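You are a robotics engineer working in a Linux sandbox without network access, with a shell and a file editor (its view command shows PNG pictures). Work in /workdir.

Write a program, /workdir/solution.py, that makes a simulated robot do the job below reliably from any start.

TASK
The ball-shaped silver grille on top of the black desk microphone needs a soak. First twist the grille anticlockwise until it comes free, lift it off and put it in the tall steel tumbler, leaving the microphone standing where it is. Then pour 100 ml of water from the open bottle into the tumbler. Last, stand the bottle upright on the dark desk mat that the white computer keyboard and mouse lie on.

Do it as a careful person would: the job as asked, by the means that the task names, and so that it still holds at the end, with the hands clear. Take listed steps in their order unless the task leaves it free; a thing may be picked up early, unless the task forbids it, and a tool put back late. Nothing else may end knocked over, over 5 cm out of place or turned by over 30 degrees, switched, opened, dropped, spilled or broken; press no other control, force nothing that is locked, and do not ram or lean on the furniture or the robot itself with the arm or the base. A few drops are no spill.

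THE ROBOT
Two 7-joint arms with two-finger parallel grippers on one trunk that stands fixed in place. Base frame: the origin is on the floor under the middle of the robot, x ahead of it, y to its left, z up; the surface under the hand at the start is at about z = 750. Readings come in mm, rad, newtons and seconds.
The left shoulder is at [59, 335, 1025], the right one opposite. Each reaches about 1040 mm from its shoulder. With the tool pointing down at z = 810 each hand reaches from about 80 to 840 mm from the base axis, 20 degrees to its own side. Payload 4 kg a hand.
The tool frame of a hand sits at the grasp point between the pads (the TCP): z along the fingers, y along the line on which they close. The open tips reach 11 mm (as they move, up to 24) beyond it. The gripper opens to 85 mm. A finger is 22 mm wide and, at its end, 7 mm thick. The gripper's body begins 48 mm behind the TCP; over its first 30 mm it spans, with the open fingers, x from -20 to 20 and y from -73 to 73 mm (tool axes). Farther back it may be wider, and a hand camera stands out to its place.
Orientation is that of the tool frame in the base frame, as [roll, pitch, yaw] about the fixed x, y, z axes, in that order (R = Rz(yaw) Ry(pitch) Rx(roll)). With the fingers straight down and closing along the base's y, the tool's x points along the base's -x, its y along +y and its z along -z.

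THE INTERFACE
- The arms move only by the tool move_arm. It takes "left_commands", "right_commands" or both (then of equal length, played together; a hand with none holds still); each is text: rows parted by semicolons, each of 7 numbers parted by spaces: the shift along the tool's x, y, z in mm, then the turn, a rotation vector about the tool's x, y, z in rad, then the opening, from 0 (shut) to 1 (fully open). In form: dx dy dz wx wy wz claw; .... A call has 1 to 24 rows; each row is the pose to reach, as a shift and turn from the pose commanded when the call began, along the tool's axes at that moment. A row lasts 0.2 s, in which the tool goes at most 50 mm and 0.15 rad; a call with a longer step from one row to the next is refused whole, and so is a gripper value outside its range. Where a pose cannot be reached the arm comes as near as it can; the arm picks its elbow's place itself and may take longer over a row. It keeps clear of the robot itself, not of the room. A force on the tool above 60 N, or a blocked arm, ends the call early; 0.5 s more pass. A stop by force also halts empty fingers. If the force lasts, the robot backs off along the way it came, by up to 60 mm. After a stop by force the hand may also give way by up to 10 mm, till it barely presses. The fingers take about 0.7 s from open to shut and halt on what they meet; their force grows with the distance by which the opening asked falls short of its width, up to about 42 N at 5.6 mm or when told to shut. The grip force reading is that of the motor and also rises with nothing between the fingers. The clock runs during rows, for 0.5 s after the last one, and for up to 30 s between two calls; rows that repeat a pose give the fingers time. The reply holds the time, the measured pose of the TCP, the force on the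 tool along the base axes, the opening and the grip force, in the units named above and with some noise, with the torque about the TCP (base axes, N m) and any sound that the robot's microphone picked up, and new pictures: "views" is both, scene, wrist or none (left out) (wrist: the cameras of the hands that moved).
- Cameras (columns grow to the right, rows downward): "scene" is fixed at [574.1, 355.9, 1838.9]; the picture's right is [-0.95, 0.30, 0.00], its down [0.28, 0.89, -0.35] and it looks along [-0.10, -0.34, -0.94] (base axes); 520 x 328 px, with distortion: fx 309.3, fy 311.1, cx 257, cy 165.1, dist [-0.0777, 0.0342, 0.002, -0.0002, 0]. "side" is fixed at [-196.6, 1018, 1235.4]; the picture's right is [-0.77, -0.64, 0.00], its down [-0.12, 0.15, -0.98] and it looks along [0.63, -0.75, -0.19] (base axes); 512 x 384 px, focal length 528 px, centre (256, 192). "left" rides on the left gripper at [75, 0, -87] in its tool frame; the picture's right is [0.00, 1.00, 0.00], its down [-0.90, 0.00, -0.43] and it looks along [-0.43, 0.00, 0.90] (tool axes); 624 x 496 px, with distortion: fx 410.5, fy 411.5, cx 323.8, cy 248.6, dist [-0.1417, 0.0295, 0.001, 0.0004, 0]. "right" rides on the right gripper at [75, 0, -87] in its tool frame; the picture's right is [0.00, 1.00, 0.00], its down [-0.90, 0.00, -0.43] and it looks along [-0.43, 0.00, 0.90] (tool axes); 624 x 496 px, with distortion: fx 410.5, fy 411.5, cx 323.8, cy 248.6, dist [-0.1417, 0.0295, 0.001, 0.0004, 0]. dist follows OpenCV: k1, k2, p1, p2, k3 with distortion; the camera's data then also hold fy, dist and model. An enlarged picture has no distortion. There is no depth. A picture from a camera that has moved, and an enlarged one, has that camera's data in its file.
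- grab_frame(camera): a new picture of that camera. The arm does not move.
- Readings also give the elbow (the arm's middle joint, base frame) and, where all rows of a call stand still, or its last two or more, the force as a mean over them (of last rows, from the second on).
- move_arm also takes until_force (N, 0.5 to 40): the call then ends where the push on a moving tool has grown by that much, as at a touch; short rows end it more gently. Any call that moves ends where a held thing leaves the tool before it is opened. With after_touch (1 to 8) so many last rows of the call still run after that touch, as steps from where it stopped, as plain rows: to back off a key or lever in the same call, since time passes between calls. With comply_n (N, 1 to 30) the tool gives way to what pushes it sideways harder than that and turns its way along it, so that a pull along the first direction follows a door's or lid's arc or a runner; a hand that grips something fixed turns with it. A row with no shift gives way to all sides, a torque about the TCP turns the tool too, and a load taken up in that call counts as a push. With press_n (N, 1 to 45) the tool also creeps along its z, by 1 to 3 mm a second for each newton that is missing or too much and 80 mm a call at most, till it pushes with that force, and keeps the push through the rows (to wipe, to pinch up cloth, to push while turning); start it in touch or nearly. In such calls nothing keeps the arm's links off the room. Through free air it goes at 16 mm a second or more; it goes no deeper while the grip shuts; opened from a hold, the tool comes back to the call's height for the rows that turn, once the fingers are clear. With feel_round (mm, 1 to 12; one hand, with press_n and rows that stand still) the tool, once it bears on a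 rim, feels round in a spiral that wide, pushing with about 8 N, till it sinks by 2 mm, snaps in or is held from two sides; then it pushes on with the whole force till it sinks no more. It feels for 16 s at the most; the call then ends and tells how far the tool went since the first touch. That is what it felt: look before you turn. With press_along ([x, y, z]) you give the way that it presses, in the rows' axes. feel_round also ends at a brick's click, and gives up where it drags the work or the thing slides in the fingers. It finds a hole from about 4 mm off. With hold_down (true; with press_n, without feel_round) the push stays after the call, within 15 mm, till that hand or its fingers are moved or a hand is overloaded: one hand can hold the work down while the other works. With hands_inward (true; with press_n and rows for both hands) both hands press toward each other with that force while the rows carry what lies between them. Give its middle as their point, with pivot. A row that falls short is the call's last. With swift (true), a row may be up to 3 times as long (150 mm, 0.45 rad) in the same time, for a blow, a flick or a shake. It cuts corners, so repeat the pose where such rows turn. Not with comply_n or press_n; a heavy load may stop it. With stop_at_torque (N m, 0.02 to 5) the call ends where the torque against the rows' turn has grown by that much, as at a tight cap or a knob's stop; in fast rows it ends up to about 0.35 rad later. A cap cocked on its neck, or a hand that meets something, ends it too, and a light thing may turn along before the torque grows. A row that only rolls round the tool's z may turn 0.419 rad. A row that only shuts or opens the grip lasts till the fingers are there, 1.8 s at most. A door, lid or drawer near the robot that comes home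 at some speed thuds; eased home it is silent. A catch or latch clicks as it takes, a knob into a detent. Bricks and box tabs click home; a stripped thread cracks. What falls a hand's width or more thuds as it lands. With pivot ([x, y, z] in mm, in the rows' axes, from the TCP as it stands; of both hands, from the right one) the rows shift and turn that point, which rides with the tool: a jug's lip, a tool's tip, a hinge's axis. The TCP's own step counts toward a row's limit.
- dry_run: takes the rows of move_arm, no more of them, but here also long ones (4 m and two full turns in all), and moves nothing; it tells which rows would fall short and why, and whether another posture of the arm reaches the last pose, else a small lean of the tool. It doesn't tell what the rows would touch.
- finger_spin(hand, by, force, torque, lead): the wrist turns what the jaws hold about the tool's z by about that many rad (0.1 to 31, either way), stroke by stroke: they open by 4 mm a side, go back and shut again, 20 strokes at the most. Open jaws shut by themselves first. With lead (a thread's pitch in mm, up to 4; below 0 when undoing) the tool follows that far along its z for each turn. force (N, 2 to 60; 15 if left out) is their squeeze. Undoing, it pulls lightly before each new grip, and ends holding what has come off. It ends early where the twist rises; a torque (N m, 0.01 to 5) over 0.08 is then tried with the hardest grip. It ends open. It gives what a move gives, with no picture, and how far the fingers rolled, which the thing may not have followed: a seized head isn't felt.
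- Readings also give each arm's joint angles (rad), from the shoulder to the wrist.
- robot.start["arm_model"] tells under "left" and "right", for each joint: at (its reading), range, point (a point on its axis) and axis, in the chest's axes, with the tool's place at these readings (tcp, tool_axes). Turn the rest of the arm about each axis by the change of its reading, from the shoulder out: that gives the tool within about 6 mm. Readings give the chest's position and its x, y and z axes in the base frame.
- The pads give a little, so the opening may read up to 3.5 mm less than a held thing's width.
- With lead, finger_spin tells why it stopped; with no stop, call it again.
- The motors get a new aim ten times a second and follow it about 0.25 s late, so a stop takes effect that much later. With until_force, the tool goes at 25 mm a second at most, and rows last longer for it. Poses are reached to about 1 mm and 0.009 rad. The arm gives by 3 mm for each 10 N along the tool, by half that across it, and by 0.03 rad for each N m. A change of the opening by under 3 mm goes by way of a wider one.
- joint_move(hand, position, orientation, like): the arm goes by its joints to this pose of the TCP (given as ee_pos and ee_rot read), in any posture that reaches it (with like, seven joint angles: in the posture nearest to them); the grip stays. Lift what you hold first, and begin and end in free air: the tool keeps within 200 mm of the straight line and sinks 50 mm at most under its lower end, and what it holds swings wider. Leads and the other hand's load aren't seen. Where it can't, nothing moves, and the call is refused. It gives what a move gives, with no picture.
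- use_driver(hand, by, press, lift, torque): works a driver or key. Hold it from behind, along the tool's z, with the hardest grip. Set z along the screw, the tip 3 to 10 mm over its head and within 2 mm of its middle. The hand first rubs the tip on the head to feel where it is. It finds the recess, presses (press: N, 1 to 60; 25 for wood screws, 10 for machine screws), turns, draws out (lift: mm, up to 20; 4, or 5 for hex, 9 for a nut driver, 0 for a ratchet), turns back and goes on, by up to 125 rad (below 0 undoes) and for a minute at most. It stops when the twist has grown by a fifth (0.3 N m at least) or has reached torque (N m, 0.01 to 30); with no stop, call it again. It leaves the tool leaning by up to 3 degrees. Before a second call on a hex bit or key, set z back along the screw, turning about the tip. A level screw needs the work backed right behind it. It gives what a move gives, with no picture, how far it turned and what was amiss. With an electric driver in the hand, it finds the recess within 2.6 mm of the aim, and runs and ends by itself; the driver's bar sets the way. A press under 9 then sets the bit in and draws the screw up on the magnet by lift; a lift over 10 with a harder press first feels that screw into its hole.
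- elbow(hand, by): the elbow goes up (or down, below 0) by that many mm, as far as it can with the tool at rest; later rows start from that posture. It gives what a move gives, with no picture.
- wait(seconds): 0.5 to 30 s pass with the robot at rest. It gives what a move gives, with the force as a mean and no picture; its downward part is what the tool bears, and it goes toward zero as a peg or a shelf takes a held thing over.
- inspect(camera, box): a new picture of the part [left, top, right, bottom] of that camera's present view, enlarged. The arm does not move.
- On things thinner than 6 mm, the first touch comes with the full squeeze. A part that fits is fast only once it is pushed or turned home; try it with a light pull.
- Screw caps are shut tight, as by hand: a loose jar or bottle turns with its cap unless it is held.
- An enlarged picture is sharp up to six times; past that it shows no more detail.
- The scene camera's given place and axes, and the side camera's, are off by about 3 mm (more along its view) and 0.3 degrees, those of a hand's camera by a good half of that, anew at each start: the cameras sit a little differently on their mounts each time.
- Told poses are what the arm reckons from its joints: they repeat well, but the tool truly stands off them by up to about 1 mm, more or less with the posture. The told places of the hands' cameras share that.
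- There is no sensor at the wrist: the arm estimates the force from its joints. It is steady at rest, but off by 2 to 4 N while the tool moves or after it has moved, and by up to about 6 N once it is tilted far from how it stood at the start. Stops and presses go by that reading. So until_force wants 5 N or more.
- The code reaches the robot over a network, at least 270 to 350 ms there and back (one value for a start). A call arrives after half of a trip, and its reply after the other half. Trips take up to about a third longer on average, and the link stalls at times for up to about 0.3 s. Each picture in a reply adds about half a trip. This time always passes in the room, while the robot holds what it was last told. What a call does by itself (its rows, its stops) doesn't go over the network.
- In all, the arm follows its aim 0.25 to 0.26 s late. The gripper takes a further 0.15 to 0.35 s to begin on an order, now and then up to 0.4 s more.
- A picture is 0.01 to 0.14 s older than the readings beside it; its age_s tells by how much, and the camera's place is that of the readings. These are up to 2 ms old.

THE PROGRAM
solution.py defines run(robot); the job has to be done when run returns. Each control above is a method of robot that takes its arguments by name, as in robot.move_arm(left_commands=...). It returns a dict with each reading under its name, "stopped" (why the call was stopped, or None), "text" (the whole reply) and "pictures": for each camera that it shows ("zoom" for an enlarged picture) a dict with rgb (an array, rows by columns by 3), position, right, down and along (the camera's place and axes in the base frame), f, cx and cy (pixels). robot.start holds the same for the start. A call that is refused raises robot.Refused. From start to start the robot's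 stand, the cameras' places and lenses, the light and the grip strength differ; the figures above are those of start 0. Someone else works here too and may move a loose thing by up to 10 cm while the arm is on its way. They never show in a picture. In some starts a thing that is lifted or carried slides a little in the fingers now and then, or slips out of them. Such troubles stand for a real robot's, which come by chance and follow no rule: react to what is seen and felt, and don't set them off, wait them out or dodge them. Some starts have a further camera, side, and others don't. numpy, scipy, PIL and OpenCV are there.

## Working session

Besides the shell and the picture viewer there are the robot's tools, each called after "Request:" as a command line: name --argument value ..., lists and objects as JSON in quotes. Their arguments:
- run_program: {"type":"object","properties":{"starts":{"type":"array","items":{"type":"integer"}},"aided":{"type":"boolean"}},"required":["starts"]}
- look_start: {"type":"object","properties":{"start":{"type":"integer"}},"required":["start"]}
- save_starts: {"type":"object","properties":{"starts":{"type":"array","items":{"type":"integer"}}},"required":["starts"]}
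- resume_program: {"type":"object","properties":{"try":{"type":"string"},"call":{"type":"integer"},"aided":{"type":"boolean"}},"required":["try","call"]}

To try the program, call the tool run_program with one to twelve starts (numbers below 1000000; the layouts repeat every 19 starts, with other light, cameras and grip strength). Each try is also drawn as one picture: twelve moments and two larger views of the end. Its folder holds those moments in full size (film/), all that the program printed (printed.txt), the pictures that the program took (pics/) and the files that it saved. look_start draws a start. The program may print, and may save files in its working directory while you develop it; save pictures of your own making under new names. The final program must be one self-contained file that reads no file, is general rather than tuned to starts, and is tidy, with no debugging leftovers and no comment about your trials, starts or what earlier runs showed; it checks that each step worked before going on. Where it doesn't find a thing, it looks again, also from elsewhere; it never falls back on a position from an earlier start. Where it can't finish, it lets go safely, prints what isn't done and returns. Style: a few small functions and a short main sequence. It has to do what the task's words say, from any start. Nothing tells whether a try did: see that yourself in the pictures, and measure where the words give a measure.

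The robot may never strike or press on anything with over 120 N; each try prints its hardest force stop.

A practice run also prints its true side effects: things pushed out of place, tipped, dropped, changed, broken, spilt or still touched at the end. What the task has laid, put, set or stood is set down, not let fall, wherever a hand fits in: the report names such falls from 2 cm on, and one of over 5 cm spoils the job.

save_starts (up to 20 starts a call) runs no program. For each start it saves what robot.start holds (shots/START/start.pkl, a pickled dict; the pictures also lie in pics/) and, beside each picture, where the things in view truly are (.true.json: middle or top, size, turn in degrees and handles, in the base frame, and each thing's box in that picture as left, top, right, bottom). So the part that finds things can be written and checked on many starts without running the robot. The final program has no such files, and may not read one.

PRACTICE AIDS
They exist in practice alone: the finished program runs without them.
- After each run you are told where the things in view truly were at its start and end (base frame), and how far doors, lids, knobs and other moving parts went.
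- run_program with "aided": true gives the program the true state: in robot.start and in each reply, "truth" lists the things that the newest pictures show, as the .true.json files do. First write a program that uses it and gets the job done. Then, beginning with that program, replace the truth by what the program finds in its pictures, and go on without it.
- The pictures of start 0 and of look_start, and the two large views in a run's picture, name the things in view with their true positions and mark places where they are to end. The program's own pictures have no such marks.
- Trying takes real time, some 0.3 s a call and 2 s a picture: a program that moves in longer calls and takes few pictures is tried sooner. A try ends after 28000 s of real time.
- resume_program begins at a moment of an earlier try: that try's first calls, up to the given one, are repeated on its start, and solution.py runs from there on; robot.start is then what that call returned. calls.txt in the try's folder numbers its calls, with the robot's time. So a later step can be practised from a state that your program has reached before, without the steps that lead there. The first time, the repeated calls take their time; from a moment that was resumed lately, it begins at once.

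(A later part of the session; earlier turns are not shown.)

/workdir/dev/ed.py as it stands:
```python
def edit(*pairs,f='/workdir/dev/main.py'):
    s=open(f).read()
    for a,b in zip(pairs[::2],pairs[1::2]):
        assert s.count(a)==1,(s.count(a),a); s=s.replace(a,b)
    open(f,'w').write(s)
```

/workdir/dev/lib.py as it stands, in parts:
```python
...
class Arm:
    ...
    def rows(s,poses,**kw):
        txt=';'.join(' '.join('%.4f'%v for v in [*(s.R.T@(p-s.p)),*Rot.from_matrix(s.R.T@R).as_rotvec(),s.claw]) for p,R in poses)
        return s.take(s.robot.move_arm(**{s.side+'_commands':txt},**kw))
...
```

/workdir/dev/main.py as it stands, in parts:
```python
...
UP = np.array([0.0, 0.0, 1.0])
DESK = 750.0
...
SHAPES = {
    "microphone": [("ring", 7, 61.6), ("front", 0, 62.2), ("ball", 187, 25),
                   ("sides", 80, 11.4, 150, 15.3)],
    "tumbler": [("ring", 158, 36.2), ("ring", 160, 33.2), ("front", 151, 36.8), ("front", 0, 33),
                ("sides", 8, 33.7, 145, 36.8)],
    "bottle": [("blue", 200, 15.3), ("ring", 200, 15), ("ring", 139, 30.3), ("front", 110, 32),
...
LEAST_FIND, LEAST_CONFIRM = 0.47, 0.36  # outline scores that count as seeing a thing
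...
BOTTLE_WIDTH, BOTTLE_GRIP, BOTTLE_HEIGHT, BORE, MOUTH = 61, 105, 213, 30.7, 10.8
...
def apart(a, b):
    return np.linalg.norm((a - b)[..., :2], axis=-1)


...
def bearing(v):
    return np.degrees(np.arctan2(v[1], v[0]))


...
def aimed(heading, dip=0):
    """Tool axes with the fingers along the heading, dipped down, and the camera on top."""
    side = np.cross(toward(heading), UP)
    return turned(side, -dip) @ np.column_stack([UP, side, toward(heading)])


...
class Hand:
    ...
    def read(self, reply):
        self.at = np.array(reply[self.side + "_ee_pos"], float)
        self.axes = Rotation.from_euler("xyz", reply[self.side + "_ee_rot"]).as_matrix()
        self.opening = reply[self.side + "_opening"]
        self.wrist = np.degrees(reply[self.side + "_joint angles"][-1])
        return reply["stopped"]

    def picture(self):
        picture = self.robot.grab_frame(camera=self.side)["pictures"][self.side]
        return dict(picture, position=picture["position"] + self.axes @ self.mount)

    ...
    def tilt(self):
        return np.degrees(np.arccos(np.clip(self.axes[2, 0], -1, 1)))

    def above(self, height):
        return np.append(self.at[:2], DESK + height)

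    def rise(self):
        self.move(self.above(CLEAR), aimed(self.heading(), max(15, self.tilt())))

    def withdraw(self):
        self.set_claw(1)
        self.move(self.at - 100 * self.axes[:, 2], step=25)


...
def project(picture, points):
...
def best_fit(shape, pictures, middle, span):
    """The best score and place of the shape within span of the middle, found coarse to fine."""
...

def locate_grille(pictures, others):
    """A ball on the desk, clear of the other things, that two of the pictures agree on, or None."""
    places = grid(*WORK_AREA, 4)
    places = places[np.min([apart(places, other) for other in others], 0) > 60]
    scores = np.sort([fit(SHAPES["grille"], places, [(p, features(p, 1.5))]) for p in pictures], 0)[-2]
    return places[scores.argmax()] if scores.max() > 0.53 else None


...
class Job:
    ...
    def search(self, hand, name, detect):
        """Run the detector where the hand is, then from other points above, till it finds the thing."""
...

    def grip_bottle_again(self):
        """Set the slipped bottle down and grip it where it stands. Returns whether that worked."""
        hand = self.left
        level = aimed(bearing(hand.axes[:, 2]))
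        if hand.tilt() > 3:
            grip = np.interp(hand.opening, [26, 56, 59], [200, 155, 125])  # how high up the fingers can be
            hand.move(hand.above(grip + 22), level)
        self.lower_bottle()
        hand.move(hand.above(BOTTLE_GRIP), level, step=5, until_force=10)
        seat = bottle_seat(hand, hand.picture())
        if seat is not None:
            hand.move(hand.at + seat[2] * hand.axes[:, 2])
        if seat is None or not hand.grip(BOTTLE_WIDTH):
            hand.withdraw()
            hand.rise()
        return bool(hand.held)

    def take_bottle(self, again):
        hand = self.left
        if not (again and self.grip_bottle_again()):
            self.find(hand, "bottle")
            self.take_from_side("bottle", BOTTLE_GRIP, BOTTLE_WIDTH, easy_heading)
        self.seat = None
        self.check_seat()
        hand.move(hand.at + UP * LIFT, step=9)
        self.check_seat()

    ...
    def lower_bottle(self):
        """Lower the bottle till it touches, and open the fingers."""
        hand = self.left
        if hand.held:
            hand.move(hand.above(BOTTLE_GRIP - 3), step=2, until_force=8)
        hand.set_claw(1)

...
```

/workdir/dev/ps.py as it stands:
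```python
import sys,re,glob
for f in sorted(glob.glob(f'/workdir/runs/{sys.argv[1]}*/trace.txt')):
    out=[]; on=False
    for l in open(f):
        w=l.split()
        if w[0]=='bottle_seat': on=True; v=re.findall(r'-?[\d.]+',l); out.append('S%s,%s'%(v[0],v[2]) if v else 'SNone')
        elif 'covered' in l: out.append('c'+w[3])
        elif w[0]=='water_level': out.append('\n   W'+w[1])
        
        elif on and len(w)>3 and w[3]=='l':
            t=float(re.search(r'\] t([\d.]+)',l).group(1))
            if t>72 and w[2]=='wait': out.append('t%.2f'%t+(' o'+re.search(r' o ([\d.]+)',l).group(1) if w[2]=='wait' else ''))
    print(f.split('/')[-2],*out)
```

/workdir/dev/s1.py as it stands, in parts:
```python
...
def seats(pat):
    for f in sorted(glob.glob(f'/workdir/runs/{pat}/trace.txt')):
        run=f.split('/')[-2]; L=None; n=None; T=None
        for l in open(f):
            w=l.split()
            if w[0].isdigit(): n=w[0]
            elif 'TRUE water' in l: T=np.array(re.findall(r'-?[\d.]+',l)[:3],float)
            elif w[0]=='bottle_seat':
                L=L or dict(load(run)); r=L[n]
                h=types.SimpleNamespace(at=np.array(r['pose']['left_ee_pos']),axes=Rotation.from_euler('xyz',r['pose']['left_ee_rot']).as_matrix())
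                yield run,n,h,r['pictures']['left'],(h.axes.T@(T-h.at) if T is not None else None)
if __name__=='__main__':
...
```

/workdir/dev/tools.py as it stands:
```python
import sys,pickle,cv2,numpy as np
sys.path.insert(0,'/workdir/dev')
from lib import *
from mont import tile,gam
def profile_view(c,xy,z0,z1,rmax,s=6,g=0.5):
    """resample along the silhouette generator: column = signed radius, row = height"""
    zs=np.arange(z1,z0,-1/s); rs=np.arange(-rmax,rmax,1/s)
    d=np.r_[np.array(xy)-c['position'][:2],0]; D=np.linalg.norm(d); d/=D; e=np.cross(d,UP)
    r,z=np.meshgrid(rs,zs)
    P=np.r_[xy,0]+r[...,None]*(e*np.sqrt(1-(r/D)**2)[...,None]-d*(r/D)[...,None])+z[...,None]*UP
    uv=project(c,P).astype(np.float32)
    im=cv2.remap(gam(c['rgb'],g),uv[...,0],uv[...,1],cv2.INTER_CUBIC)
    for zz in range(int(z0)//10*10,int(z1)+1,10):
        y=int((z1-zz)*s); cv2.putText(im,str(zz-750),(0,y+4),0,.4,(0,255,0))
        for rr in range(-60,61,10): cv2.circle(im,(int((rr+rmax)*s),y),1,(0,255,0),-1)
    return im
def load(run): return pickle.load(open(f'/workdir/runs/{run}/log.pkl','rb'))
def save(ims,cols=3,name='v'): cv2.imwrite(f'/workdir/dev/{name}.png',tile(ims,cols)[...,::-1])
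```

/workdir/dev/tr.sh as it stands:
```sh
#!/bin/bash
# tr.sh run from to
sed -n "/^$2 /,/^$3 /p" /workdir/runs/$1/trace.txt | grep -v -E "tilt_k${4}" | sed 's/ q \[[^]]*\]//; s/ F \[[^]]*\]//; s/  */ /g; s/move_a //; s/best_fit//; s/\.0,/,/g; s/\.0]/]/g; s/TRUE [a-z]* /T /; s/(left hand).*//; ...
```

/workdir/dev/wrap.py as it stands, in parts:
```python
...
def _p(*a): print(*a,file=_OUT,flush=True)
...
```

```bash
cd /workdir/dev; python - <<'E'
import re,glob,numpy as np
for f in sorted(glob.glob('/workdir/runs/01[01237]*/trace.txt')):
    P=[np.array(m.split(),float)[:2] for m in re.findall(r"best_fit \['bottle'\] [\d.]+ \[(.*)\]",open(f).read())][:5]
    if len(P)>1 and np.ptp(P,axis=0).max()>8: print(f.split('/')[-2],np.round(P).tolist())
E
python ps.py 017 | tr -d '\n' | sed 's/017_/\n/g; s/  */ /g' | cut -c1-220; cat > lv2.py <<'E'
from s1 import *
ims=[]
for run in sys.argv[1:]:
    S=[]; L=dict(load(run))
    for l in open(f'/workdir/runs/{run}/trace.txt'):
        w=l.split()
        if w[0].isdigit(): n=w[0]
        elif w[0]=='bottle_seat' and 'None' not in l: seat=np.array(re.findall(r'-?[\d.]+(?:e[-+]\d+)?',l),float)
        elif w[0]=='water_level': S.append((n,seat,float(w[1])))
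    for n,seat,z in (S[0],S[-1]):
        r=L[n]; p=r['pictures']['left']; at=np.array(r['pose']['left_ee_pos']); ax=Rotation.from_euler('xyz',r['pose']['left_ee_rot']).as_matrix()
        im=gam(p['rgb']).copy(); a=np.radians(np.arange(0,360,20))
        for u in Mn.project(p,(seat+np.c_[0*a+z-105,30.7*np.sin(a),30.7*np.cos(a)])@ax.T+at): cv2.circle(im,tuple(int(round(x)) for x in u),1,(0,255,0),-1)
        im=im[170:490,170:480].copy(); cv2.putText(im,f'{run[9:]} {z}',(5,20),0,.6,(255,0,0),2); ims.append(im)
save(ims,4)
E
python lv2.py 017_start103 017_start105 017_start111 017_start101
```

```text
010_start16 [[521.0, 148.0], [520.0, 153.0], [525.0, 157.0], [523.0, 158.0], [523.0, 158.0]]
012_start2 [[519.0, 149.0], [544.0, 46.0], [543.0, 44.0], [550.0, 100.0], [544.0, 45.0]]
012_start3 [[470.0, 198.0], [472.0, 199.0], [472.0, 200.0], [472.0, 199.0], [375.0, 198.0]]
012_start4 [[518.0, 96.0], [521.0, 99.0], [521.0, 98.0], [522.0, 97.0], [592.0, 28.0]]
012_start6 [[468.0, 198.0], [470.0, 201.0], [470.0, 201.0], [470.0, 200.0], [470.0, 300.0]]

start101 S-3.6,3.5 S-2.9,2.8 S-4.7,4.2 W140.1 S-4.1,3.7 c0.63 t81.12 o60.1 S-3.4,3.6 W118.9 S-3.9,3.2 c0.60 t82.78 o60.1 S-4.2,3.6 W106.1 S-6.4,5.4
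start102 S-1.9,3.2 S-1.8,3.2 S-2.1,3.7 W138.3 S-3.6,5.3 c0.73 t81.18 o60.7 S-2.3,4. W119.1 S-2.4,4.2 c0.74 t83.24 o60.7 S-2.9,4.6 W104.1 S-7.,5.3
start103 S-2.,3.4 S-1.6,3.4 S-1.4,3.8 W137.6 S-0.9,3.1 c0.65 t81.18 o61.2 S-1.8,3.4 W116.4 S-1.2,3. c0.64 t82.90 o61.2 S-3.8,4.9 W105.8 S-2.7,4.4
start104 S-1.8,2.7 S-0.7,1.6 S-0.5,1.5 W139.6 S-0.1,2.1 c0.70 t81.12 o60.3 S-3.4,1.5 W123.1 S-3.5,0.2 c0.69 t83.70 o59.7 S-4.,0.5 W105.3 S-7.2,2.6
start105 S-1.6,3.4 S-2.1,3.5 S-2.5,4. W139.3 S-3.9,4.6 c0.71 t80.89 o60.2 S-2.3,3.4 W119.1 S-2.8,4. c0.70 t82.78 o59.2 S-4.,4.2 W107.6 S-4.1,4.7
start106 S-1.6,3.4 S-2.1,3.6 S-2.2,4. W138.6 S-2.6,4.6 c0.59 t81.06 o60.4 S-1.9,4.3 W115.1 S-2.5,4.1 c0.63 t82.61 o60.4 S-3.9,5.2 W104.6 S-3.8,5.5
start107 S-5.4,8.1 S-3.8,7.3 S-3.6,7.1 W139.8 S-2.9,6.8 c0.68 t80.78 o60.1 S-4.4,7.2 W118.1 S-4.2,7.6 c0.68 t82.72 o60.1 S-5.2,8.2 W106.1 S-5.,8.2
start108 S-2.2,3.7 S-1.9,3.3 S-1.5,3.2 W138.1 S-1.3,3.3 c0.69 t81.18 o60.7 S-1.8,3.4 W116.1 S-1.4,3.2 c0.69 t82.78 o60.7 S-3.9,5.4 W108.6 S-1.7,3.8 c0.70 t82.78 o60.7 S-2.3,4.1 W105.6 S-3.2,4.3
start109 S-0.4,-0.4 S-1.,-0. S-0.8,-0.5 W139.6 S0.9,-0.8 c0.73 t81.06 o60.3 S-0.3,-0.4 W122.1 S0.4,-0.9 c0.74 t83.30 o60.3 S-0.7,-0.3 W106.1 S-1.2,0.2
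start110 S0.3,1.5 S0.8,1.3 S-0.5,2.1 W138.6 S-0.5,2.5 c0.68 t81.18 o60.7 S0.6,1.4 W118.1 S1.3,1.2 c0.67 t83.01 o60.7 S-0.4,2. W106.1 S-1.4,2.5
start111 S-1.8,5.1 S-1.4,4.9 S-2.3,5.6 W137.8 S-1.8,4.6 c0.63 t81.23 o60.8 S-2.6,4.6 W116.9 S-2.2,4.4 c0.63 t83.18 o60.8 S-4.9,5.7 W102.1 S-4.5,5.6
start114 S-2.9,5.2 S-2.1,5.1 S-2.1,5.1 W138.1 S-2.6,5.2 c0.68 t81.52 o60.8 S-2.7,5.1 W112.6 S-3.2,5.8 c0.68 t82.38 o60.8 S-3.2,5.3 W107.1 S-4.4,6.1 c0.67 t82.72 o60.8 S-3.3,5.4 W103.3 S-5.8,7.5
```

View /workdir/dev/v.png

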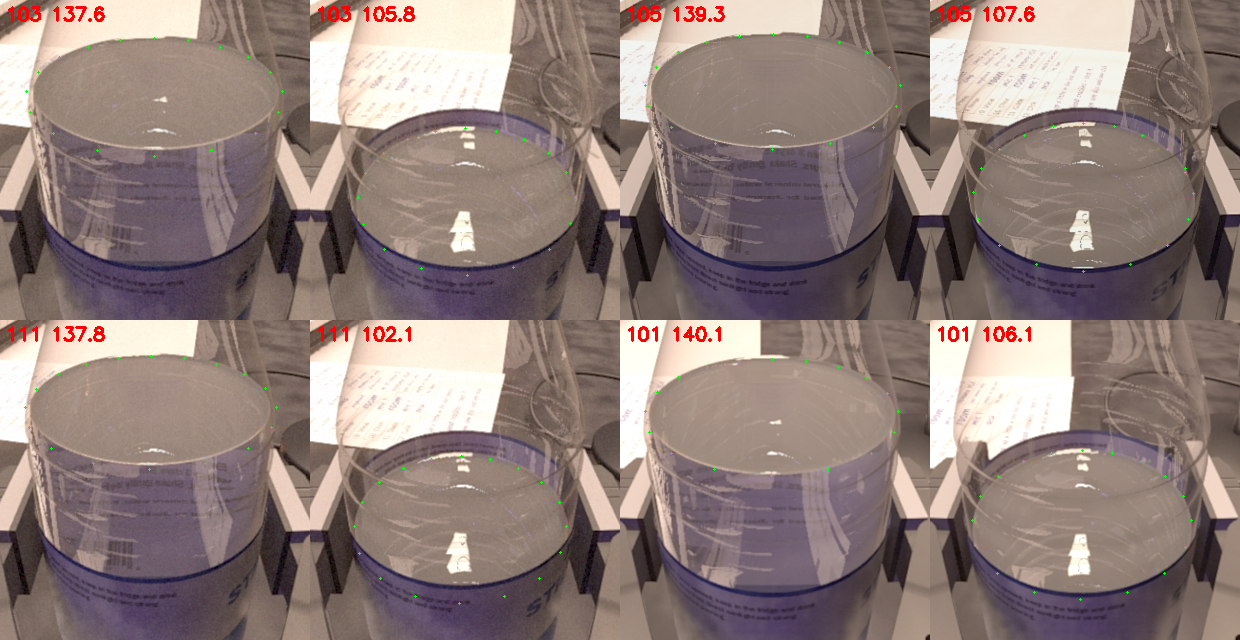

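```bash
cd /workdir; dev/tr.sh 010_start16 1 52 '|grille|tumbler|microphone|rim' | cut -c1-170 | grep -B1 -A1 'bottle'; for f in runs/01[0137]*/trace.txt runs/009*/trace.txt; do grep 'TRUE water' $f | head -3 | sed 's/.*bottle//; s/\.0//g' | tr -d '\n'; echo " $f"; done | grep -v 017 | cut -c1-90
```

```text
1 pic left T bottle [520, 150, 856] 02 pic right3 pic left  ['bottle'] 0.55 [521.2 147.8]
4 18 joint_ r [ 557.3 -359.6 1100.2] t90.00 o 85.2 0.0 head pan, tilt: [0.23, 0.831]5 pic left6 pic right
--
39 116 r [ 491.9 1. 1029.9] t80.20 o 85.2 0.1 head pan, tilt: [0.23, 0.831]40 pic right glare -0.073224306
41 120 r [ 488.8 -134.5 1100.3] t35.23 o 85.2 0.1 head pan, tilt: [0.23, 0.831]42 pic left43 pic right  ['bottle'] 0.71 [520. 153.]
44 124 joint_ l [ 507.5 282.3 1100. ] t15.00 o 85.2 0.1 head pan, tilt: [0.23, 0.831]45 pic left  ['bottle'] 0.67 [525.2 156.8]
46 127 l [516.2 261.5 880. ] t2.80 o 85.2 0.1 head pan, tilt: [0.23, 0.831]47 pic left  ['bottle'] 0.72 [522.8 158.2]
48 129 l [517.1 219.4 874.2] t0.50 o 85.2 0.1 head pan, tilt: [0.23, 0.831]49 pic left  ['bottle'] 0.75 [523. 157.8]
50 131 l [522.8 158.4 855.6] t0.01 o 85.2 0.1 head pan, tilt: [0.23, 0.831]
 [520, 100, 856] 0 [522, 99, 857] 1 [522, 99, 882] 1 runs/010_start10/trace.txt
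 [520, 150, 856] 0 [521, 149, 857] 0 [522, 149, 882] 0 runs/010_start11/trace.txt
 [520, 100, 856] 0 [520, 99, 856] 0 [521, 99, 882] 0 runs/010_start12/trace.txt
 [520, 150, 856] 0 [520, 149, 857] 0 [519, 149, 883] 0 runs/010_start13/trace.txt
 [520, 100, 856] 0 [521, 100, 857] 0 [521, 100, 880] 0 runs/010_start14/trace.txt
 [520, 150, 856] 0 [521, 149, 857] 0 [521, 149, 883] 0 runs/010_start15/trace.txt
 [520, 150, 856] 0 [522, 149, 857] 1 [522, 149, 883] 1 runs/010_start16/trace.txt
 [520, 150, 856] 0 [518, 148, 857] 1 [517, 149, 862] 0 runs/010_start17/trace.txt
 [520, 150, 856] 0 [520, 149, 882] 0 [671, 9, 880] 0 runs/011_start18/trace.txt
 [470, 200, 856] 0 [470, 199, 857] 0 [470, 200, 883] 0 runs/011_start19/trace.txt
 [520, 100, 856] 0 [522, 99, 857] 1 [522, 99, 882] 1 runs/011_start20/trace.txt
 [520, 150, 856] 0 [520, 150, 857] 0 [521, 150, 882] 0 runs/011_start21/trace.txt
 [470, 200, 856] 0 [470, 199, 857] 0 [471, 199, 882] 0 runs/011_start22/trace.txt
 [520, 100, 856] 0 [520, 99, 857] 0 [520, 100, 857] 0 runs/011_start23/trace.txt
 [470, 200, 856] 0 [471, 199, 857] 0 [470, 200, 857] 0 runs/011_start25/trace.txt
 [470, 200, 856] 0 [470, 200, 857] 0 [470, 199, 883] 0 runs/011_start28/trace.txt
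 [520, 100, 856] 0 [520, 100, 857] 0 [520, 99, 857] 0 runs/013_start12/trace.txt
 [520, 150, 856] 0 [518, 149, 857] 1 [517, 149, 882] 1 runs/013_start17/trace.txt
 [520, 100, 856] 0 [520, 100, 857] 0 [521, 100, 882] 0 runs/013_start23/trace.txt
 [470, 200, 856] 0 [471, 199, 857] 0 [472, 199, 880] 0 runs/013_start25/trace.txt
 [520, 150, 856] 0 [520, 149, 857] 0 [520, 150, 883] 0 runs/013_start5/trace.txt
 [520, 150, 856] 0 [522, 150, 857] 1 [522, 149, 883] 1 runs/013_start8/trace.txt
 [470, 200, 856] 0 runs/009_start3/trace.txt
 [520, 150, 856] 0 [520, 150, 857] 0 [521, 149, 882] 0 runs/009_start5/trace.txt
 [470, 200, 856] 0 runs/009_start6/trace.txt
 [520, 100, 856] 0 [522, 99, 857] 1 [523, 99, 882] 1 runs/009_start7/trace.txt
 [520, 150, 856] 0 [522, 149, 857] 1 [522, 150, 883] 1 runs/009_start8/trace.txt
 [470, 200, 856] 0 runs/009_start9/trace.txt
```

```bash
cd /workdir/dev; python - <<'E'
from ed import edit
edit('max() > 5.5','max() > 7')
E
cat > fault2.py <<'E'

_IDS={0: [387.5, 248.3], 1: [450.0, 93.9], 2: [436.0, 146.1], 3: [427.0, 170.1], 4: [443.4, 123.4], 5: [436.3, 143.8], 6: [320.2, 197.0], 7: [444.6, 118.2], 8: [356.3, 120.4], 9: [397.5, 229.7]}
_FAULT={0:('carry',10),1:('carry',16),2:('mat',3),3:('mat',8),4:('up',1),5:('up',4),6:('back',1)}
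_clean=_run
def _run(robot):
    import inspect
    sid=min(_IDS,key=lambda i:np.linalg.norm(np.array(_IDS[i])-robot.start['left_ee_pos'][:2])); kind,k=_FAULT[sid]; print('FAULT',kind,k)
    move=robot.move_arm; todo=[1]
    def new(**kw):
        names=[f.function for f in inspect.stack()[:6]]; rows=kw.get('left_commands','').split(';')
        now=('mat' if 'stand_on_mat' in names else 'carry') if 'carry_bottle' in names else ('back' if 'skim' in names else 'up') if 'tip_bottle' in names else None
        if todo and now==kind:
            todo.pop(); _p('---- loosened')
            for i in range(k,k+(1 if 'skim' in names and kind!='back' else 2)): rows[i]=rows[i].rsplit(' ',1)[0]+' 0.765'
            kw['left_commands']=';'.join(rows)
        return move(**kw)
    robot.move_arm=new
    _clean(robot)
E
cat main.py wrap.py fault2.py > ../solution.py
```

```text
(no output)
```

Request:
run_program --starts '[0,1,2,4,5,6]' --aided true

```text
start 0: the program ran to its end; ended at 262 s after 119 calls; force stops 0; side effects: none; picture: runs/018_start0/film.png
truly, at the start (base frame, mm): desk microphone middle [470.0, -180.0, 840.0], turned -90.0 degrees; water bottle middle [470.0, 200.0, 856.0], turned -90.0 degrees; steel tumbler middle [500.0, 50.0, 830.0], turned -90.0 degrees; desk mat middle [766.0, 305.0, 751.0], turned -91.0 degrees; microphone grille middle [470.0, -180.0, 939.0], turned -90.0 degrees; lid middle [400.0, 300.0, 756.0], turned -90.0 degrees; microphone plug middle [350.0, -100.0, 759.0], turned 0.0 degrees; microphone lead middle [473.0, -241.0, 768.0]
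truly, at the end (base frame, mm): desk microphone middle [470.0, -179.0, 840.0], turned -90.0 degrees; water bottle middle [702.0, 136.0, 859.0], turned -94.0 degrees; steel tumbler middle [500.0, 49.0, 830.0], turned -90.0 degrees; desk mat middle [766.0, 305.0, 751.0], turned -91.0 degrees; microphone plug middle [350.0, -100.0, 759.0], turned 0.0 degrees; microphone grille middle [500.0, 55.0, 777.0], turned 165.0 degrees; microphone lead middle [473.0, -240.0, 768.0]; arrow down key middle [809.0, 220.0, 759.0], slid to -0.0 (shut 0.0, open 2.0); arrow right key middle [808.0, 201.0, 759.0], slid to -0.0 (shut 0.0, open 2.0); arrow left key middle [809.0, 239.0, 759.0], slid to -0.0 (shut 0.0, open 2.0); number pad zero key middle [808.0, 170.0, 759.0], slid to -0.0 (shut 0.0, open 2.0); right ctrl key middle [809.0, 266.0, 759.0], slid to -0.0 (shut 0.0, open 2.0); number pad point key middle [808.0, 142.0, 759.0], slid to -0.0 (shut 0.0, open 2.0); arrow up key middle [827.0, 220.0, 760.0], slid to -0.0 (shut 0.0, open 2.0); menu key middle [809.0, 293.0, 759.0], slid to -0.0 (shut 0.0, open 2.0); number pad one key middle [827.0, 179.0, 760.0], slid to -0.0 (shut 0.0, open 2.0)
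truly, parts that move: number pad comma key slides from 0 (shut) to 2 (open) mm: -0 at the start, -0 to -0 on the way, -0 at the end; number pad point key slides from 0 (shut) to 2 (open) mm: -0 at the start, -0 to -0 on the way, -0 at the end; number pad ok key slides from 0 (shut) to 2 (open) mm: -0 at the start, -0 to -0 on the way, -0 at the end; number pad zero key slides from 0 (shut) to 2 (open) mm: -0 at the start, -0 to -0 on the way, -0 at the end; number pad three key slides from 0 (shut) to 2 (open) mm: -0 at the start, -0 to -0 on the way, -0 at the end; arrow right key slides from 0 (shut) to 2 (open) mm: -0 at the start, -0 to -0 on the way, -0 at the end; number pad two key slides from 0 (shut) to 2 (open) mm: -0 at the start, -0 to -0 on the way, -0 at the end; menu key slides from 0 (shut) to 2 (open) mm: -0 at the start, -0 to -0 on the way, -0 at the end
FAULT carry 10
The bottle slipped: its foot touches something
Poured 102 ml.
Done.
calls 119 pics 43 real 517

start 1: the program ran to its end; ended at 244 s after 106 calls; force stops 0; side effects: none; picture: runs/018_start1/film.png
truly, at the start (base frame, mm): desk microphone middle [520.0, -280.0, 840.0], turned -90.0 degrees; water bottle middle [520.0, 100.0, 856.0], turned -90.0 degrees; steel tumbler middle [550.0, -50.0, 830.0], turned -90.0 degrees; desk mat middle [816.0, 205.0, 751.0], turned -91.0 degrees; microphone grille middle [520.0, -280.0, 939.0], turned -90.0 degrees; lid middle [450.0, 200.0, 756.0], turned -90.0 degrees; microphone plug middle [400.0, -200.0, 759.0], turned 0.0 degrees
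truly, at the end (base frame, mm): desk microphone middle [520.0, -280.0, 840.0], turned -90.0 degrees; water bottle middle [740.0, 40.0, 859.0], turned -40.0 degrees; steel tumbler middle [550.0, -50.0, 830.0], turned -90.0 degrees; desk mat middle [816.0, 205.0, 751.0], turned -91.0 degrees; microphone plug middle [400.0, -200.0, 759.0], turned 0.0 degrees; microphone grille middle [548.0, -52.0, 777.0], turned -180.0 degrees; microphone lead middle [523.0, -340.0, 768.0]; arrow right key middle [858.0, 101.0, 759.0], slid to -0.0 (shut 0.0, open 2.0); arrow down key middle [859.0, 120.0, 759.0], slid to -0.0 (shut 0.0, open 2.0); number pad zero key middle [858.0, 70.0, 759.0], slid to -0.0 (shut 0.0, open 2.0); arrow left key middle [859.0, 139.0, 759.0], slid to -0.0 (shut 0.0, open 2.0); number pad point key middle [858.0, 42.0, 759.0], slid to -0.0 (shut 0.0, open 2.0); right ctrl key middle [859.0, 166.0, 759.0], slid to -0.0 (shut 0.0, open 2.0); number pad comma key middle [858.0, 23.0, 759.0], slid to -0.0 (shut 0.0, open 2.0); number pad one key middle [877.0, 79.0, 760.0], slid to -0.0 (shut 0.0, open 2.0); arrow up key middle [877.0, 120.0, 760.0], slid to -0.0 (shut 0.0, open 2.0)
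truly, parts that move: number pad comma key slides from 0 (shut) to 2 (open) mm: -0 at the start, -0 to -0 on the way, -0 at the end; number pad point key slides from 0 (shut) to 2 (open) mm: -0 at the start, -0 to -0 on the way, -0 at the end; number pad ok key slides from 0 (shut) to 2 (open) mm: -0 at the start, -0 to -0 on the way, -0 at the end; number pad zero key slides from 0 (shut) to 2 (open) mm: -0 at the start, -0 to -0 on the way, -0 at the end; number pad three key slides from 0 (shut) to 2 (open) mm: -0 at the start, -0 to -0 on the way, -0 at the end; arrow right key slides from 0 (shut) to 2 (open) mm: -0 at the start, -0 to -0 on the way, -0 at the end; number pad two key slides from 0 (shut) to 2 (open) mm: -0 at the start, -0 to -0 on the way, -0 at the end; menu key slides from 0 (shut) to 2 (open) mm: -0 at the start, -0 to -0 on the way, -0 at the end
FAULT carry 16
The bottle slipped: its foot touches something
Poured 103 ml.
Done.
calls 106 pics 38 real 500

start 2: the program ran to its end; ended at 312 s after 146 calls; force stops 0; side effects: none; picture: runs/018_start2/film.png
truly, at the start (base frame, mm): desk microphone middle [520.0, -230.0, 840.0], turned -90.0 degrees; water bottle middle [520.0, 150.0, 856.0], turned -90.0 degrees; steel tumbler middle [550.0, 0.0, 830.0], turned -90.0 degrees; desk mat middle [816.0, 255.0, 751.0], turned -91.0 degrees; microphone grille middle [520.0, -230.0, 939.0], turned -90.0 degrees; microphone plug middle [400.0, -150.0, 759.0], turned 0.0 degrees; microphone lead middle [523.0, -291.0, 768.0]; lid middle [450.0, 250.0, 756.0], turned -90.0 degrees
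truly, at the end (base frame, mm): desk microphone middle [520.0, -230.0, 840.0], turned -90.0 degrees; water bottle middle [747.0, 92.0, 859.0], turned -57.0 degrees; steel tumbler middle [550.0, 0.0, 830.0], turned -90.0 degrees; desk mat middle [816.0, 255.0, 751.0], turned -91.0 degrees; microphone plug middle [400.0, -150.0, 759.0], turned 0.0 degrees; microphone grille middle [554.0, 6.0, 778.0], turned 159.0 degrees; microphone lead middle [523.0, -291.0, 768.0]; arrow right key middle [858.0, 151.0, 759.0], slid to -0.0 (shut 0.0, open 2.0); arrow down key middle [859.0, 170.0, 759.0], slid to -0.0 (shut 0.0, open 2.0); number pad zero key middle [858.0, 120.0, 759.0], slid to -0.0 (shut 0.0, open 2.0); arrow left key middle [859.0, 189.0, 759.0], slid to -0.0 (shut 0.0, open 2.0); right ctrl key middle [859.0, 216.0, 759.0], slid to -0.0 (shut 0.0, open 2.0); number pad point key middle [858.0, 92.0, 759.0], slid to -0.0 (shut 0.0, open 2.0); number pad comma key middle [858.0, 73.0, 759.0], slid to -0.0 (shut 0.0, open 2.0); arrow up key middle [877.0, 170.0, 760.0], slid to -0.0 (shut 0.0, open 2.0); number pad one key middle [877.0, 129.0, 760.0], slid to -0.0 (shut 0.0, open 2.0)
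truly, parts that move: number pad zero key slides from 0 (shut) to 2 (open) mm: -0 at the start, -0 to -0 on the way, -0 at the end; mouse button slides from 0 (shut) to 1 (open) mm: -0 at the start, -0 to -0 on the way, -0 at the end; right ctrl key slides from 0 (shut) to 2 (open) mm: -0 at the start, -0 to -0 on the way, -0 at the end; menu key slides from 0 (shut) to 2 (open) mm: -0 at the start, -0 to -0 on the way, -0 at the end; right shift key slides from 0 (shut) to 2 (open) mm: -0 at the start, -0 to -0 on the way, -0 at the end; enter key slides from 0 (shut) to 2 (open) mm: -0 at the start, -0 to -0 on the way, -0 at the end; right alt key slides from 0 (shut) to 2 (open) mm: -0 at the start, -0 to -0 on the way, -0 at the end; arrow left key slides from 0 (shut) to 2 (open) mm: -0 at the start, -0 to -0 on the way, -0 at the end
FAULT mat 3
Poured 98 ml.
The bottle slipped: its foot touches something
Done.
calls 146 pics 55 real 648

start 4: the program ran to its end; ended at 288 s after 136 calls; force stops 0; side effects: none; picture: runs/018_start4/film.png
truly, at the start (base frame, mm): desk microphone middle [520.0, -280.0, 840.0], turned -90.0 degrees; water bottle middle [520.0, 100.0, 856.0], turned -90.0 degrees; steel tumbler middle [550.0, -50.0, 830.0], turned -90.0 degrees; desk mat middle [816.0, 205.0, 751.0], turned -91.0 degrees; microphone grille middle [520.0, -280.0, 939.0], turned -90.0 degrees; microphone plug middle [400.0, -200.0, 759.0], turned 0.0 degrees; lid middle [450.0, 200.0, 756.0], turned -90.0 degrees; microphone lead middle [523.0, -341.0, 768.0]
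truly, at the end (base frame, mm): desk microphone middle [520.0, -280.0, 840.0], turned -90.0 degrees; water bottle middle [747.0, 35.0, 859.0], turned -50.0 degrees; steel tumbler middle [550.0, -51.0, 830.0], turned -90.0 degrees; desk mat middle [816.0, 205.0, 751.0], turned -91.0 degrees; microphone plug middle [400.0, -200.0, 759.0], turned 0.0 degrees; microphone grille middle [550.0, -44.0, 777.0], turned 178.0 degrees; microphone lead middle [523.0, -340.0, 768.0]; arrow right key middle [859.0, 101.0, 759.0], slid to -0.0 (shut 0.0, open 2.0); number pad zero key middle [858.0, 70.0, 759.0], slid to -0.0 (shut 0.0, open 2.0); arrow down key middle [859.0, 120.0, 759.0], slid to -0.0 (shut 0.0, open 2.0); arrow left key middle [859.0, 139.0, 759.0], slid to -0.0 (shut 0.0, open 2.0); number pad point key middle [858.0, 42.0, 759.0], slid to -0.0 (shut 0.0, open 2.0); number pad comma key middle [858.0, 23.0, 759.0], slid to -0.0 (shut 0.0, open 2.0); right ctrl key middle [859.0, 166.0, 759.0], slid to -0.0 (shut 0.0, open 2.0); number pad one key middle [877.0, 79.0, 760.0], slid to -0.0 (shut 0.0, open 2.0); arrow up key middle [877.0, 120.0, 760.0], slid to -0.0 (shut 0.0, open 2.0)
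truly, parts that move: number pad comma key slides from 0 (shut) to 2 (open) mm: -0 at the start, -0 to -0 on the way, -0 at the end; number pad point key slides from 0 (shut) to 2 (open) mm: -0 at the start, -0 to -0 on the way, -0 at the end; number pad ok key slides from 0 (shut) to 2 (open) mm: -0 at the start, -0 to -0 on the way, -0 at the end; number pad zero key slides from 0 (shut) to 2 (open) mm: -0 at the start, -0 to -0 on the way, -0 at the end; number pad three key slides from 0 (shut) to 2 (open) mm: -0 at the start, -0 to -0 on the way, -0 at the end; arrow right key slides from 0 (shut) to 2 (open) mm: -0 at the start, -0 to -0 on the way, -0 at the end; number pad two key slides from 0 (shut) to 2 (open) mm: -0 at the start, -0 to -0 on the way, -0 at the end; menu key slides from 0 (shut) to 2 (open) mm: -0 at the start, -0 to -0 on the way, -0 at the end
FAULT up 1
The bottle slipped: it sits differently in the fingers
The bottle slipped: it sits differently in the fingers
The bottle slipped: it sits differently in the fingers
The bottle slipped: the fingers have closed further
Poured 95 ml.
Done.
calls 136 pics 47 real 559

start 5: the program ran to its end; ended at 255 s after 116 calls; force stops 0; side effects: none; picture: runs/018_start5/film.png
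truly, at the start (base frame, mm): desk microphone middle [520.0, -230.0, 840.0], turned -90.0 degrees; water bottle middle [520.0, 150.0, 856.0], turned -90.0 degrees; steel tumbler middle [550.0, 0.0, 830.0], turned -90.0 degrees; desk mat middle [816.0, 255.0, 751.0], turned -91.0 degrees; microphone grille middle [520.0, -230.0, 939.0], turned -90.0 degrees; microphone plug middle [400.0, -149.0, 759.0], turned 0.0 degrees; lid middle [450.0, 250.0, 756.0], turned -90.0 degrees; microphone lead middle [523.0, -291.0, 768.0]
truly, at the end (base frame, mm): desk microphone middle [519.0, -230.0, 840.0], turned -90.0 degrees; water bottle middle [743.0, 94.0, 859.0], turned -54.0 degrees; steel tumbler middle [550.0, 1.0, 830.0], turned -90.0 degrees; desk mat middle [816.0, 255.0, 751.0], turned -91.0 degrees; microphone plug middle [400.0, -149.0, 759.0], turned 0.0 degrees; microphone grille middle [551.0, 0.0, 775.0], turned 162.0 degrees; microphone lead middle [522.0, -291.0, 768.0]; arrow right key middle [858.0, 152.0, 759.0], slid to -0.0 (shut 0.0, open 2.0); arrow down key middle [859.0, 170.0, 759.0], slid to -0.0 (shut 0.0, open 2.0); number pad zero key middle [858.0, 120.0, 759.0], slid to -0.0 (shut 0.0, open 2.0); arrow left key middle [859.0, 189.0, 759.0], slid to -0.0 (shut 0.0, open 2.0); number pad point key middle [858.0, 92.0, 759.0], slid to -0.0 (shut 0.0, open 2.0); right ctrl key middle [859.0, 216.0, 759.0], slid to -0.0 (shut 0.0, open 2.0); number pad comma key middle [858.0, 73.0, 759.0], slid to -0.0 (shut 0.0, open 2.0); arrow up key middle [877.0, 170.0, 760.0], slid to -0.0 (shut 0.0, open 2.0); number pad one key middle [877.0, 129.0, 760.0], slid to -0.0 (shut 0.0, open 2.0)
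truly, parts that move: number pad comma key slides from 0 (shut) to 2 (open) mm: -0 at the start, -0 to -0 on the way, -0 at the end; number pad point key slides from 0 (shut) to 2 (open) mm: -0 at the start, -0 to -0 on the way, -0 at the end; number pad ok key slides from 0 (shut) to 2 (open) mm: -0 at the start, -0 to -0 on the way, -0 at the end; number pad zero key slides from 0 (shut) to 2 (open) mm: -0 at the start, -0 to -0 on the way, -0 at the end; number pad three key slides from 0 (shut) to 2 (open) mm: -0 at the start, -0 to -0 on the way, -0 at the end; arrow right key slides from 0 (shut) to 2 (open) mm: -0 at the start, -0 to -0 on the way, -0 at the end; number pad two key slides from 0 (shut) to 2 (open) mm: -0 at the start, -0 to -0 on the way, -0 at the end; menu key slides from 0 (shut) to 2 (open) mm: -0 at the start, -0 to -0 on the way, -0 at the end
FAULT up 4
The bottle slipped: it sits differently in the fingers
The bottle slipped: the fingers have closed further
Poured 106 ml.
Done.
calls 116 pics 41 real 502

start 6: the program ran to its end; ended at 280 s after 127 calls; force stops 0; side effects: none; picture: runs/018_start6/film.png
truly, at the start (base frame, mm): desk microphone middle [470.0, -180.0, 840.0], turned -90.0 degrees; water bottle middle [470.0, 200.0, 856.0], turned -90.0 degrees; steel tumbler middle [500.0, 50.0, 830.0], turned -90.0 degrees; desk mat middle [766.0, 305.0, 751.0], turned -91.0 degrees; microphone grille middle [470.0, -180.0, 939.0], turned -90.0 degrees; microphone plug middle [350.0, -100.0, 759.0], turned 0.0 degrees; microphone lead middle [473.0, -241.0, 768.0]
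truly, at the end (base frame, mm): desk microphone middle [469.0, -181.0, 840.0], turned -90.0 degrees; water bottle middle [700.0, 139.0, 859.0], turned -37.0 degrees; steel tumbler middle [500.0, 50.0, 830.0], turned -90.0 degrees; desk mat middle [766.0, 305.0, 751.0], turned -91.0 degrees; microphone plug middle [350.0, -100.0, 759.0], turned 0.0 degrees; microphone grille middle [494.0, 51.0, 779.0], turned 171.0 degrees; microphone lead middle [472.0, -241.0, 768.0]; arrow down key middle [809.0, 220.0, 759.0], slid to -0.0 (shut 0.0, open 2.0); arrow right key middle [808.0, 201.0, 759.0], slid to -0.0 (shut 0.0, open 2.0); arrow left key middle [809.0, 239.0, 759.0], slid to -0.0 (shut 0.0, open 2.0); number pad zero key middle [808.0, 170.0, 759.0], slid to -0.0 (shut 0.0, open 2.0); right ctrl key middle [809.0, 266.0, 759.0], slid to -0.0 (shut 0.0, open 2.0); number pad point key middle [808.0, 142.0, 759.0], slid to -0.0 (shut 0.0, open 2.0); menu key middle [809.0, 293.0, 759.0], slid to -0.0 (shut 0.0, open 2.0); arrow up key middle [827.0, 220.0, 760.0], slid to -0.0 (shut 0.0, open 2.0); number pad one key middle [827.0, 179.0, 760.0], slid to -0.0 (shut 0.0, open 2.0)
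truly, parts that move: number pad comma key slides from 0 (shut) to 2 (open) mm: -0 at the start, -0 to -0 on the way, -0 at the end; number pad point key slides from 0 (shut) to 2 (open) mm: -0 at the start, -0 to -0 on the way, -0 at the end; number pad ok key slides from 0 (shut) to 2 (open) mm: -0 at the start, -0 to -0 on the way, -0 at the end; number pad zero key slides from 0 (shut) to 2 (open) mm: -0 at the start, -0 to -0 on the way, -0 at the end; number pad three key slides from 0 (shut) to 2 (open) mm: -0 at the start, -0 to -0 on the way, -0 at the end; arrow right key slides from 0 (shut) to 2 (open) mm: -0 at the start, -0 to -0 on the way, -0 at the end; number pad two key slides from 0 (shut) to 2 (open) mm: -0 at the start, -0 to -0 on the way, -0 at the end; menu key slides from 0 (shut) to 2 (open) mm: -0 at the start, -0 to -0 on the way, -0 at the end
FAULT back 1
The bottle slipped: the fingers have closed further
The bottle slipped: the fingers have closed further
The bottle slipped: it sits differently in the fingers
Poured 102 ml.
Done.
calls 127 pics 44 real 539
```

```bash
cd /workdir; for s in 0 2 4; do echo == $s; n=$(grep -A1 loosened runs/018_start$s/trace.txt | tail -1 | cut -d' ' -f1); dev/tr.sh 018_start$s $n $((n+(s==4?27:11))) '|grille|tumbler|microphone' | sed 's/bottle//g; s/stopped in row/stop/' | grep -v wait; done
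```

```text
== 0

55 146 l [582.5 156.1 882.5] t0.79 o 60.5 39.8 stop 12  T  [581, 158, 858] 7
57 149 l [582.2 157. 882.3] t0.62 o 60.5 40.7 stop 5 
59 152 l [583.5 157.7 882.2] t0.10 o 85.1 0.2  T  [573, 166, 857] 1
60 154 l [583.5 157.3 854.4] t0.22 o 85.1 0.1  T  [573, 165, 857] 161 pic left _seat None
62 156 l [583.6 157.3 854.6] t0.01 o 85.1 0.6 
63 157 l [585.9 257.8 855.2] t0.01 o 85.1 0.1  T  [571, 180, 856] 0
64 160 l [ 585.6 258. 1099.6] t15.40 o 85.1 0.2 65 pic left66 pic right
== 2

102 243 l [716.9 49.8 882.5] t0.10 o 61.5 19.5 stop 8  T  [718, 46, 861] 4
104 246 l [715.9 47.7 881.3] t0.62 o 61.2 19.5 stop 6  T  [717, 44, 861] 3
106 249 l [716.6 49.7 881.8] t0.01 o 84.8 0.0  T  [712, 40, 859] 0
107 252 l [716.3 49.2 854.7] t0.01 o 84.8 0.1 108 pic left _seat None
109 253 l [716.4 49.4 854.8] t0.01 o 84.8 0.2 
110 255 l [663.5 134.6 855.5] t0.05 o 84.8 0.1 
111 258 l [ 663.9 134.6 1099.4] t15.40 o 84.8 0.1 112 pic left113 pic right
== 4

59 153 l [666.7 -33.3 899.4] t39.47 o 58.3 41.8  T  [688, -31, 866] 26
60 155 l [658.7 -34.6 906.1] t70.12 o 58.3 42.1  T  [694, -30, 888] 5761 pic left T  [694, -31, 888] 57 _seat None
62 159 l [658.4 -34.3 903.8] t0.79 o 58.3 41.9  T  [655, -36, 865] 13
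63 161 l [658.6 -34.6 900.9] t0.79 o 58.3 41.8 stop 5  T  [655, -36, 862] 13
65 164 l [658.7 -35. 901. ] t0.50 o 85.2 0.2  T  [644, -32, 862] 8
66 167 l [659. -35. 855.3] t0.01 o 85.2 0.1  T  [652, -32, 862] 1267 pic left _seat [-1.6 1.8 2.6]
68 170 l [658.7 -36.9 855.3] t0.01 o 85.2 0.0  T  [652, -34, 862] 11
69 172 l [656.4 -38.8 855.5] t0.79 o 66.5 41.4  T  [659, -41, 862] 1370 pic left _seat None
71 174 l [655.9 -38.7 855.3] t0.79 o 66.0 40.3  T  [658, -41, 862] 13
72 176 l [653.7 -39.1 854.1] t1.31 o 85.2 0.4  T  [644, -35, 861] 5
73 178 l [658.5 -37.4 852.7] t1.19 o 85.2 0.4  T  [651, -33, 862] 974 pic left T  [652, -33, 862] 9 _seat [-1.6 1. 3.3]
75 179 l [658.8 -40.6 852.2] t1.31 o 85.2 0.2  T  [652, -37, 862] 9
76 182 l [656.9 -41.7 853. ] t0.50 o 65.5 37.9  T  [659, -44, 862] 1277 pic left _seat None
78 184 l [656.8 -41.5 852.9] t0.62 o 65.5 37.9  T  [659, -44, 862] 11
79 186 l [655.3 -41.7 851.7] t0.01 o 85.2 0.0  T  [645, -36, 860] 3
80 187 l [659.5 -40.7 854.6] t1.19 o 85.2 0.1  T  [650, -36, 861] 681 pic left _seat [ 4.5 6. -4.1]
82 189 l [658.4 -36.8 854.8] t1.08 o 85.2 0.4  T  [649, -33, 861] 5
83 191 l [656.5 -37. 855.7] t0.50 o 63.6 41.4  T  [658, -40, 862] 984 pic left T  [659, -40, 862] 9 _seat [ 6.3 -6. 5.7]
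85 194 l [658.6 -36.1 880.4] t1.19 o 59.3 39.0  T  [659, -38, 884] 3
```

```bash
cd /workdir/dev; cat > s3.py <<'E'
from s1 import *
np.set_printoptions(precision=0)
for f in sorted(glob.glob('/workdir/runs/01[358]*/trace.txt')):
    run=f.split('/')[-2]; L=dict(load(run)); T=None; o=0; k=0; out=[]
    for l in open(f):
        w=l.split()
        if 'TRUE water' in l: T=np.array(re.findall(r'-?[\d.]+',l)[:4],float)
        elif len(w)>3 and w[3]=='l': o=float(re.search(r' o ([\d.]+)',l)[1])
        elif len(w)==3 and w[1]=='pic' and T is not None:
            r=L[w[0]]; at=np.array(r['pose']['left_ee_pos'])
            if Mn.apart(at,T[:3])<25 and T[3]<15 and (o>80 or w[2]=='right'):
                if w[2]=='right':
                    k+=1
                    if k not in (1,2,5): continue
                s,p=Mn.best_fit(Mn.SHAPES['bottle'],[r['pictures'][w[2]]],np.r_[at[:2],750 if o>80 else T[2]-106.5],28)
                out.append('%s%s %.2f %s t%d'%(w[2][0],w[0],s,(p-T[:3])[:2],T[3]))
    print(run,*out,sep=' | ')
E
python s3.py
```

```text
013_start12 | r54 0.64 [ 1. -4.] t0 | r58 0.65 [-1. -2.] t0 | r80 0.54 [-2. -2.] t0
013_start17 | r54 0.66 [3. 1.] t1 | r58 0.65 [1. 1.] t1 | l79 0.22 [-4.  2.] t0 | r84 0.58 [2. 0.] t0
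013_start23 | r54 0.62 [-1.  3.] t0 | r58 0.61 [-1.  2.] t1 | r80 0.57 [-2.  2.] t0
013_start25 | r54 0.65 [-2.  1.] t0 | r58 0.63 [-2.  1.] t0 | l67 0.26 [-2. -4.] t0 | l77 0.24 [-2. -4.] t0
013_start5 | r78 0.67 [-1. -3.] t0 | r82 0.67 [ 2. -2.] t0 | r108 0.56 [ 2. -1.] t1
013_start8 | r78 0.62 [-2. -2.] t1 | r82 0.64 [-2.  0.] t1 | r103 0.58 [-2. -0.] t0
015_start25 | l7 0.25 [-3. -3.] t0 | r13 0.55 [0. 1.] t2 | l21 0.27 [-2. -4.] t0 | r27 0.61 [-3. -0.] t0 | r48 0.55 [-2. -1.] t0
018_start0 | r54 0.68 [-1. -1.] t0 | l61 0.31 [ 1. -0.] t1 | r78 0.58 [-2. -0.] t0 | r96 0.59 [-1.  1.] t0
018_start1 | r54 0.66 [1. 2.] t1 | l61 0.21 [ 5. -6.] t0 | r67 0.60 [1. 2.] t1 | r85 0.58 [0. 2.] t1
018_start2 | r54 0.67 [-4. -2.] t0 | r58 0.64 [-2. -0.] t1 | r83 0.59 [-2. -2.] t0 | l108 0.22 [-2.  4.] t0
018_start4 | r54 0.65 [-2.  1.] t1 | r58 0.64 [-3.  2.] t1 | l67 0.15 [ 11. -16.] t12 | l74 0.16 [ 12. -16.] t9 | l81 0.19 [  7. -15.] t6 | l91 0.20 [ 4. -9.] t0 | r111 0.57 [-2.  1.] t1
018_start5 | r54 0.67 [-0. -3.] t0 | r58 0.67 [ 1. -2.] t0 | r88 0.47 [ 1. -6.] t2
018_start6 | r54 0.65 [0. 1.] t0 | r58 0.66 [0. 2.] t0 | l76 0.22 [-2.  0.] t0 | l95 0.22 [-1.  0.] t0 | r101 0.56 [-0.  2.] t0
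```

```bash
cd /workdir/dev; cp main.py main_v5.py; cat > /tmp/e.py <<'E'
import sys,re; sys.path.insert(0,'/workdir/dev')
from ed import edit
s=open('/workdir/dev/main.py').read()
edit('''def locate_grille(''','''def locate_leaning_bottle(picture, near, side):
    """Place of a bottle that may lean to either side, or None. Shearing the camera makes it look upright."""
    found = []
    for lean in np.outer(np.arange(-0.25, 0.26, 0.05), side):
        camera = {axis: picture[axis] + UP * (lean @ picture[axis]) for axis in ("right", "down", "along")}
        camera["position"] = picture["position"] - lean * (picture["position"][2] - DESK)
        found.append(best_fit(SHAPES["bottle"], [{**picture, **camera}], near, 44))
    score, place = max(found, key=lambda pair: pair[0])
    return place if score > LEAST_CONFIRM else None


def locate_grille(''',
s[s.index('    def grip_bottle_again'):s.index('    def take_bottle')],'''    def grip_bottle_again(self):
        """Set the slipped bottle down and grip it where it stands. Returns whether that worked."""
        hand = self.left
        level = aimed(bearing(hand.axes[:, 2]))
        if hand.tilt() > 3:
            grip = np.interp(hand.opening, [26, 56, 61], [200, 160, 135])  # how high up the fingers can be
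            hand.move(hand.above(grip + 15), level)
        self.lower_bottle()
        place = locate_leaning_bottle(self.right.picture(), hand.above(0), level[:, 1])
        if place is not None:
            for height in (hand.at[2] - DESK, BOTTLE_GRIP):
                hand.move(place + UP * height, level, step=5, until_force=10)
        if place is None or not hand.grip(BOTTLE_WIDTH):
            hand.withdraw()
            hand.rise()
        return bool(hand.held)

''')
E
python /tmp/e.py; sed -i "s/^_FAULT=.*/_FAULT={0:('carry',10),2:('mat',3),3:('mat',10),4:('up',1),6:('back',1)}/" fault2.py; cat main.py wrap.py fault2.py > ../solution.py; python - <<'E'
from s1 import *
import time
L=dict(load('018_start4')); r=L['58']; t=time.time()
print(Mn.locate_leaning_bottle(dict(r['pictures']['right'],position=np.array(r['pictures']['right']['position'])-[0,0,26]),np.r_[r['pose']['left_ee_pos'][:2],750],np.array([1.,0,0])),r['pose']['left_ee_pos'],time.time()-t,type(r['pictures']['right']['right']))
E
```

```text
[665.5  -30.05 750.  ] [667.5, -32.8, 881.0] 0.9226863384246826 <class 'numpy.ndarray'>
```

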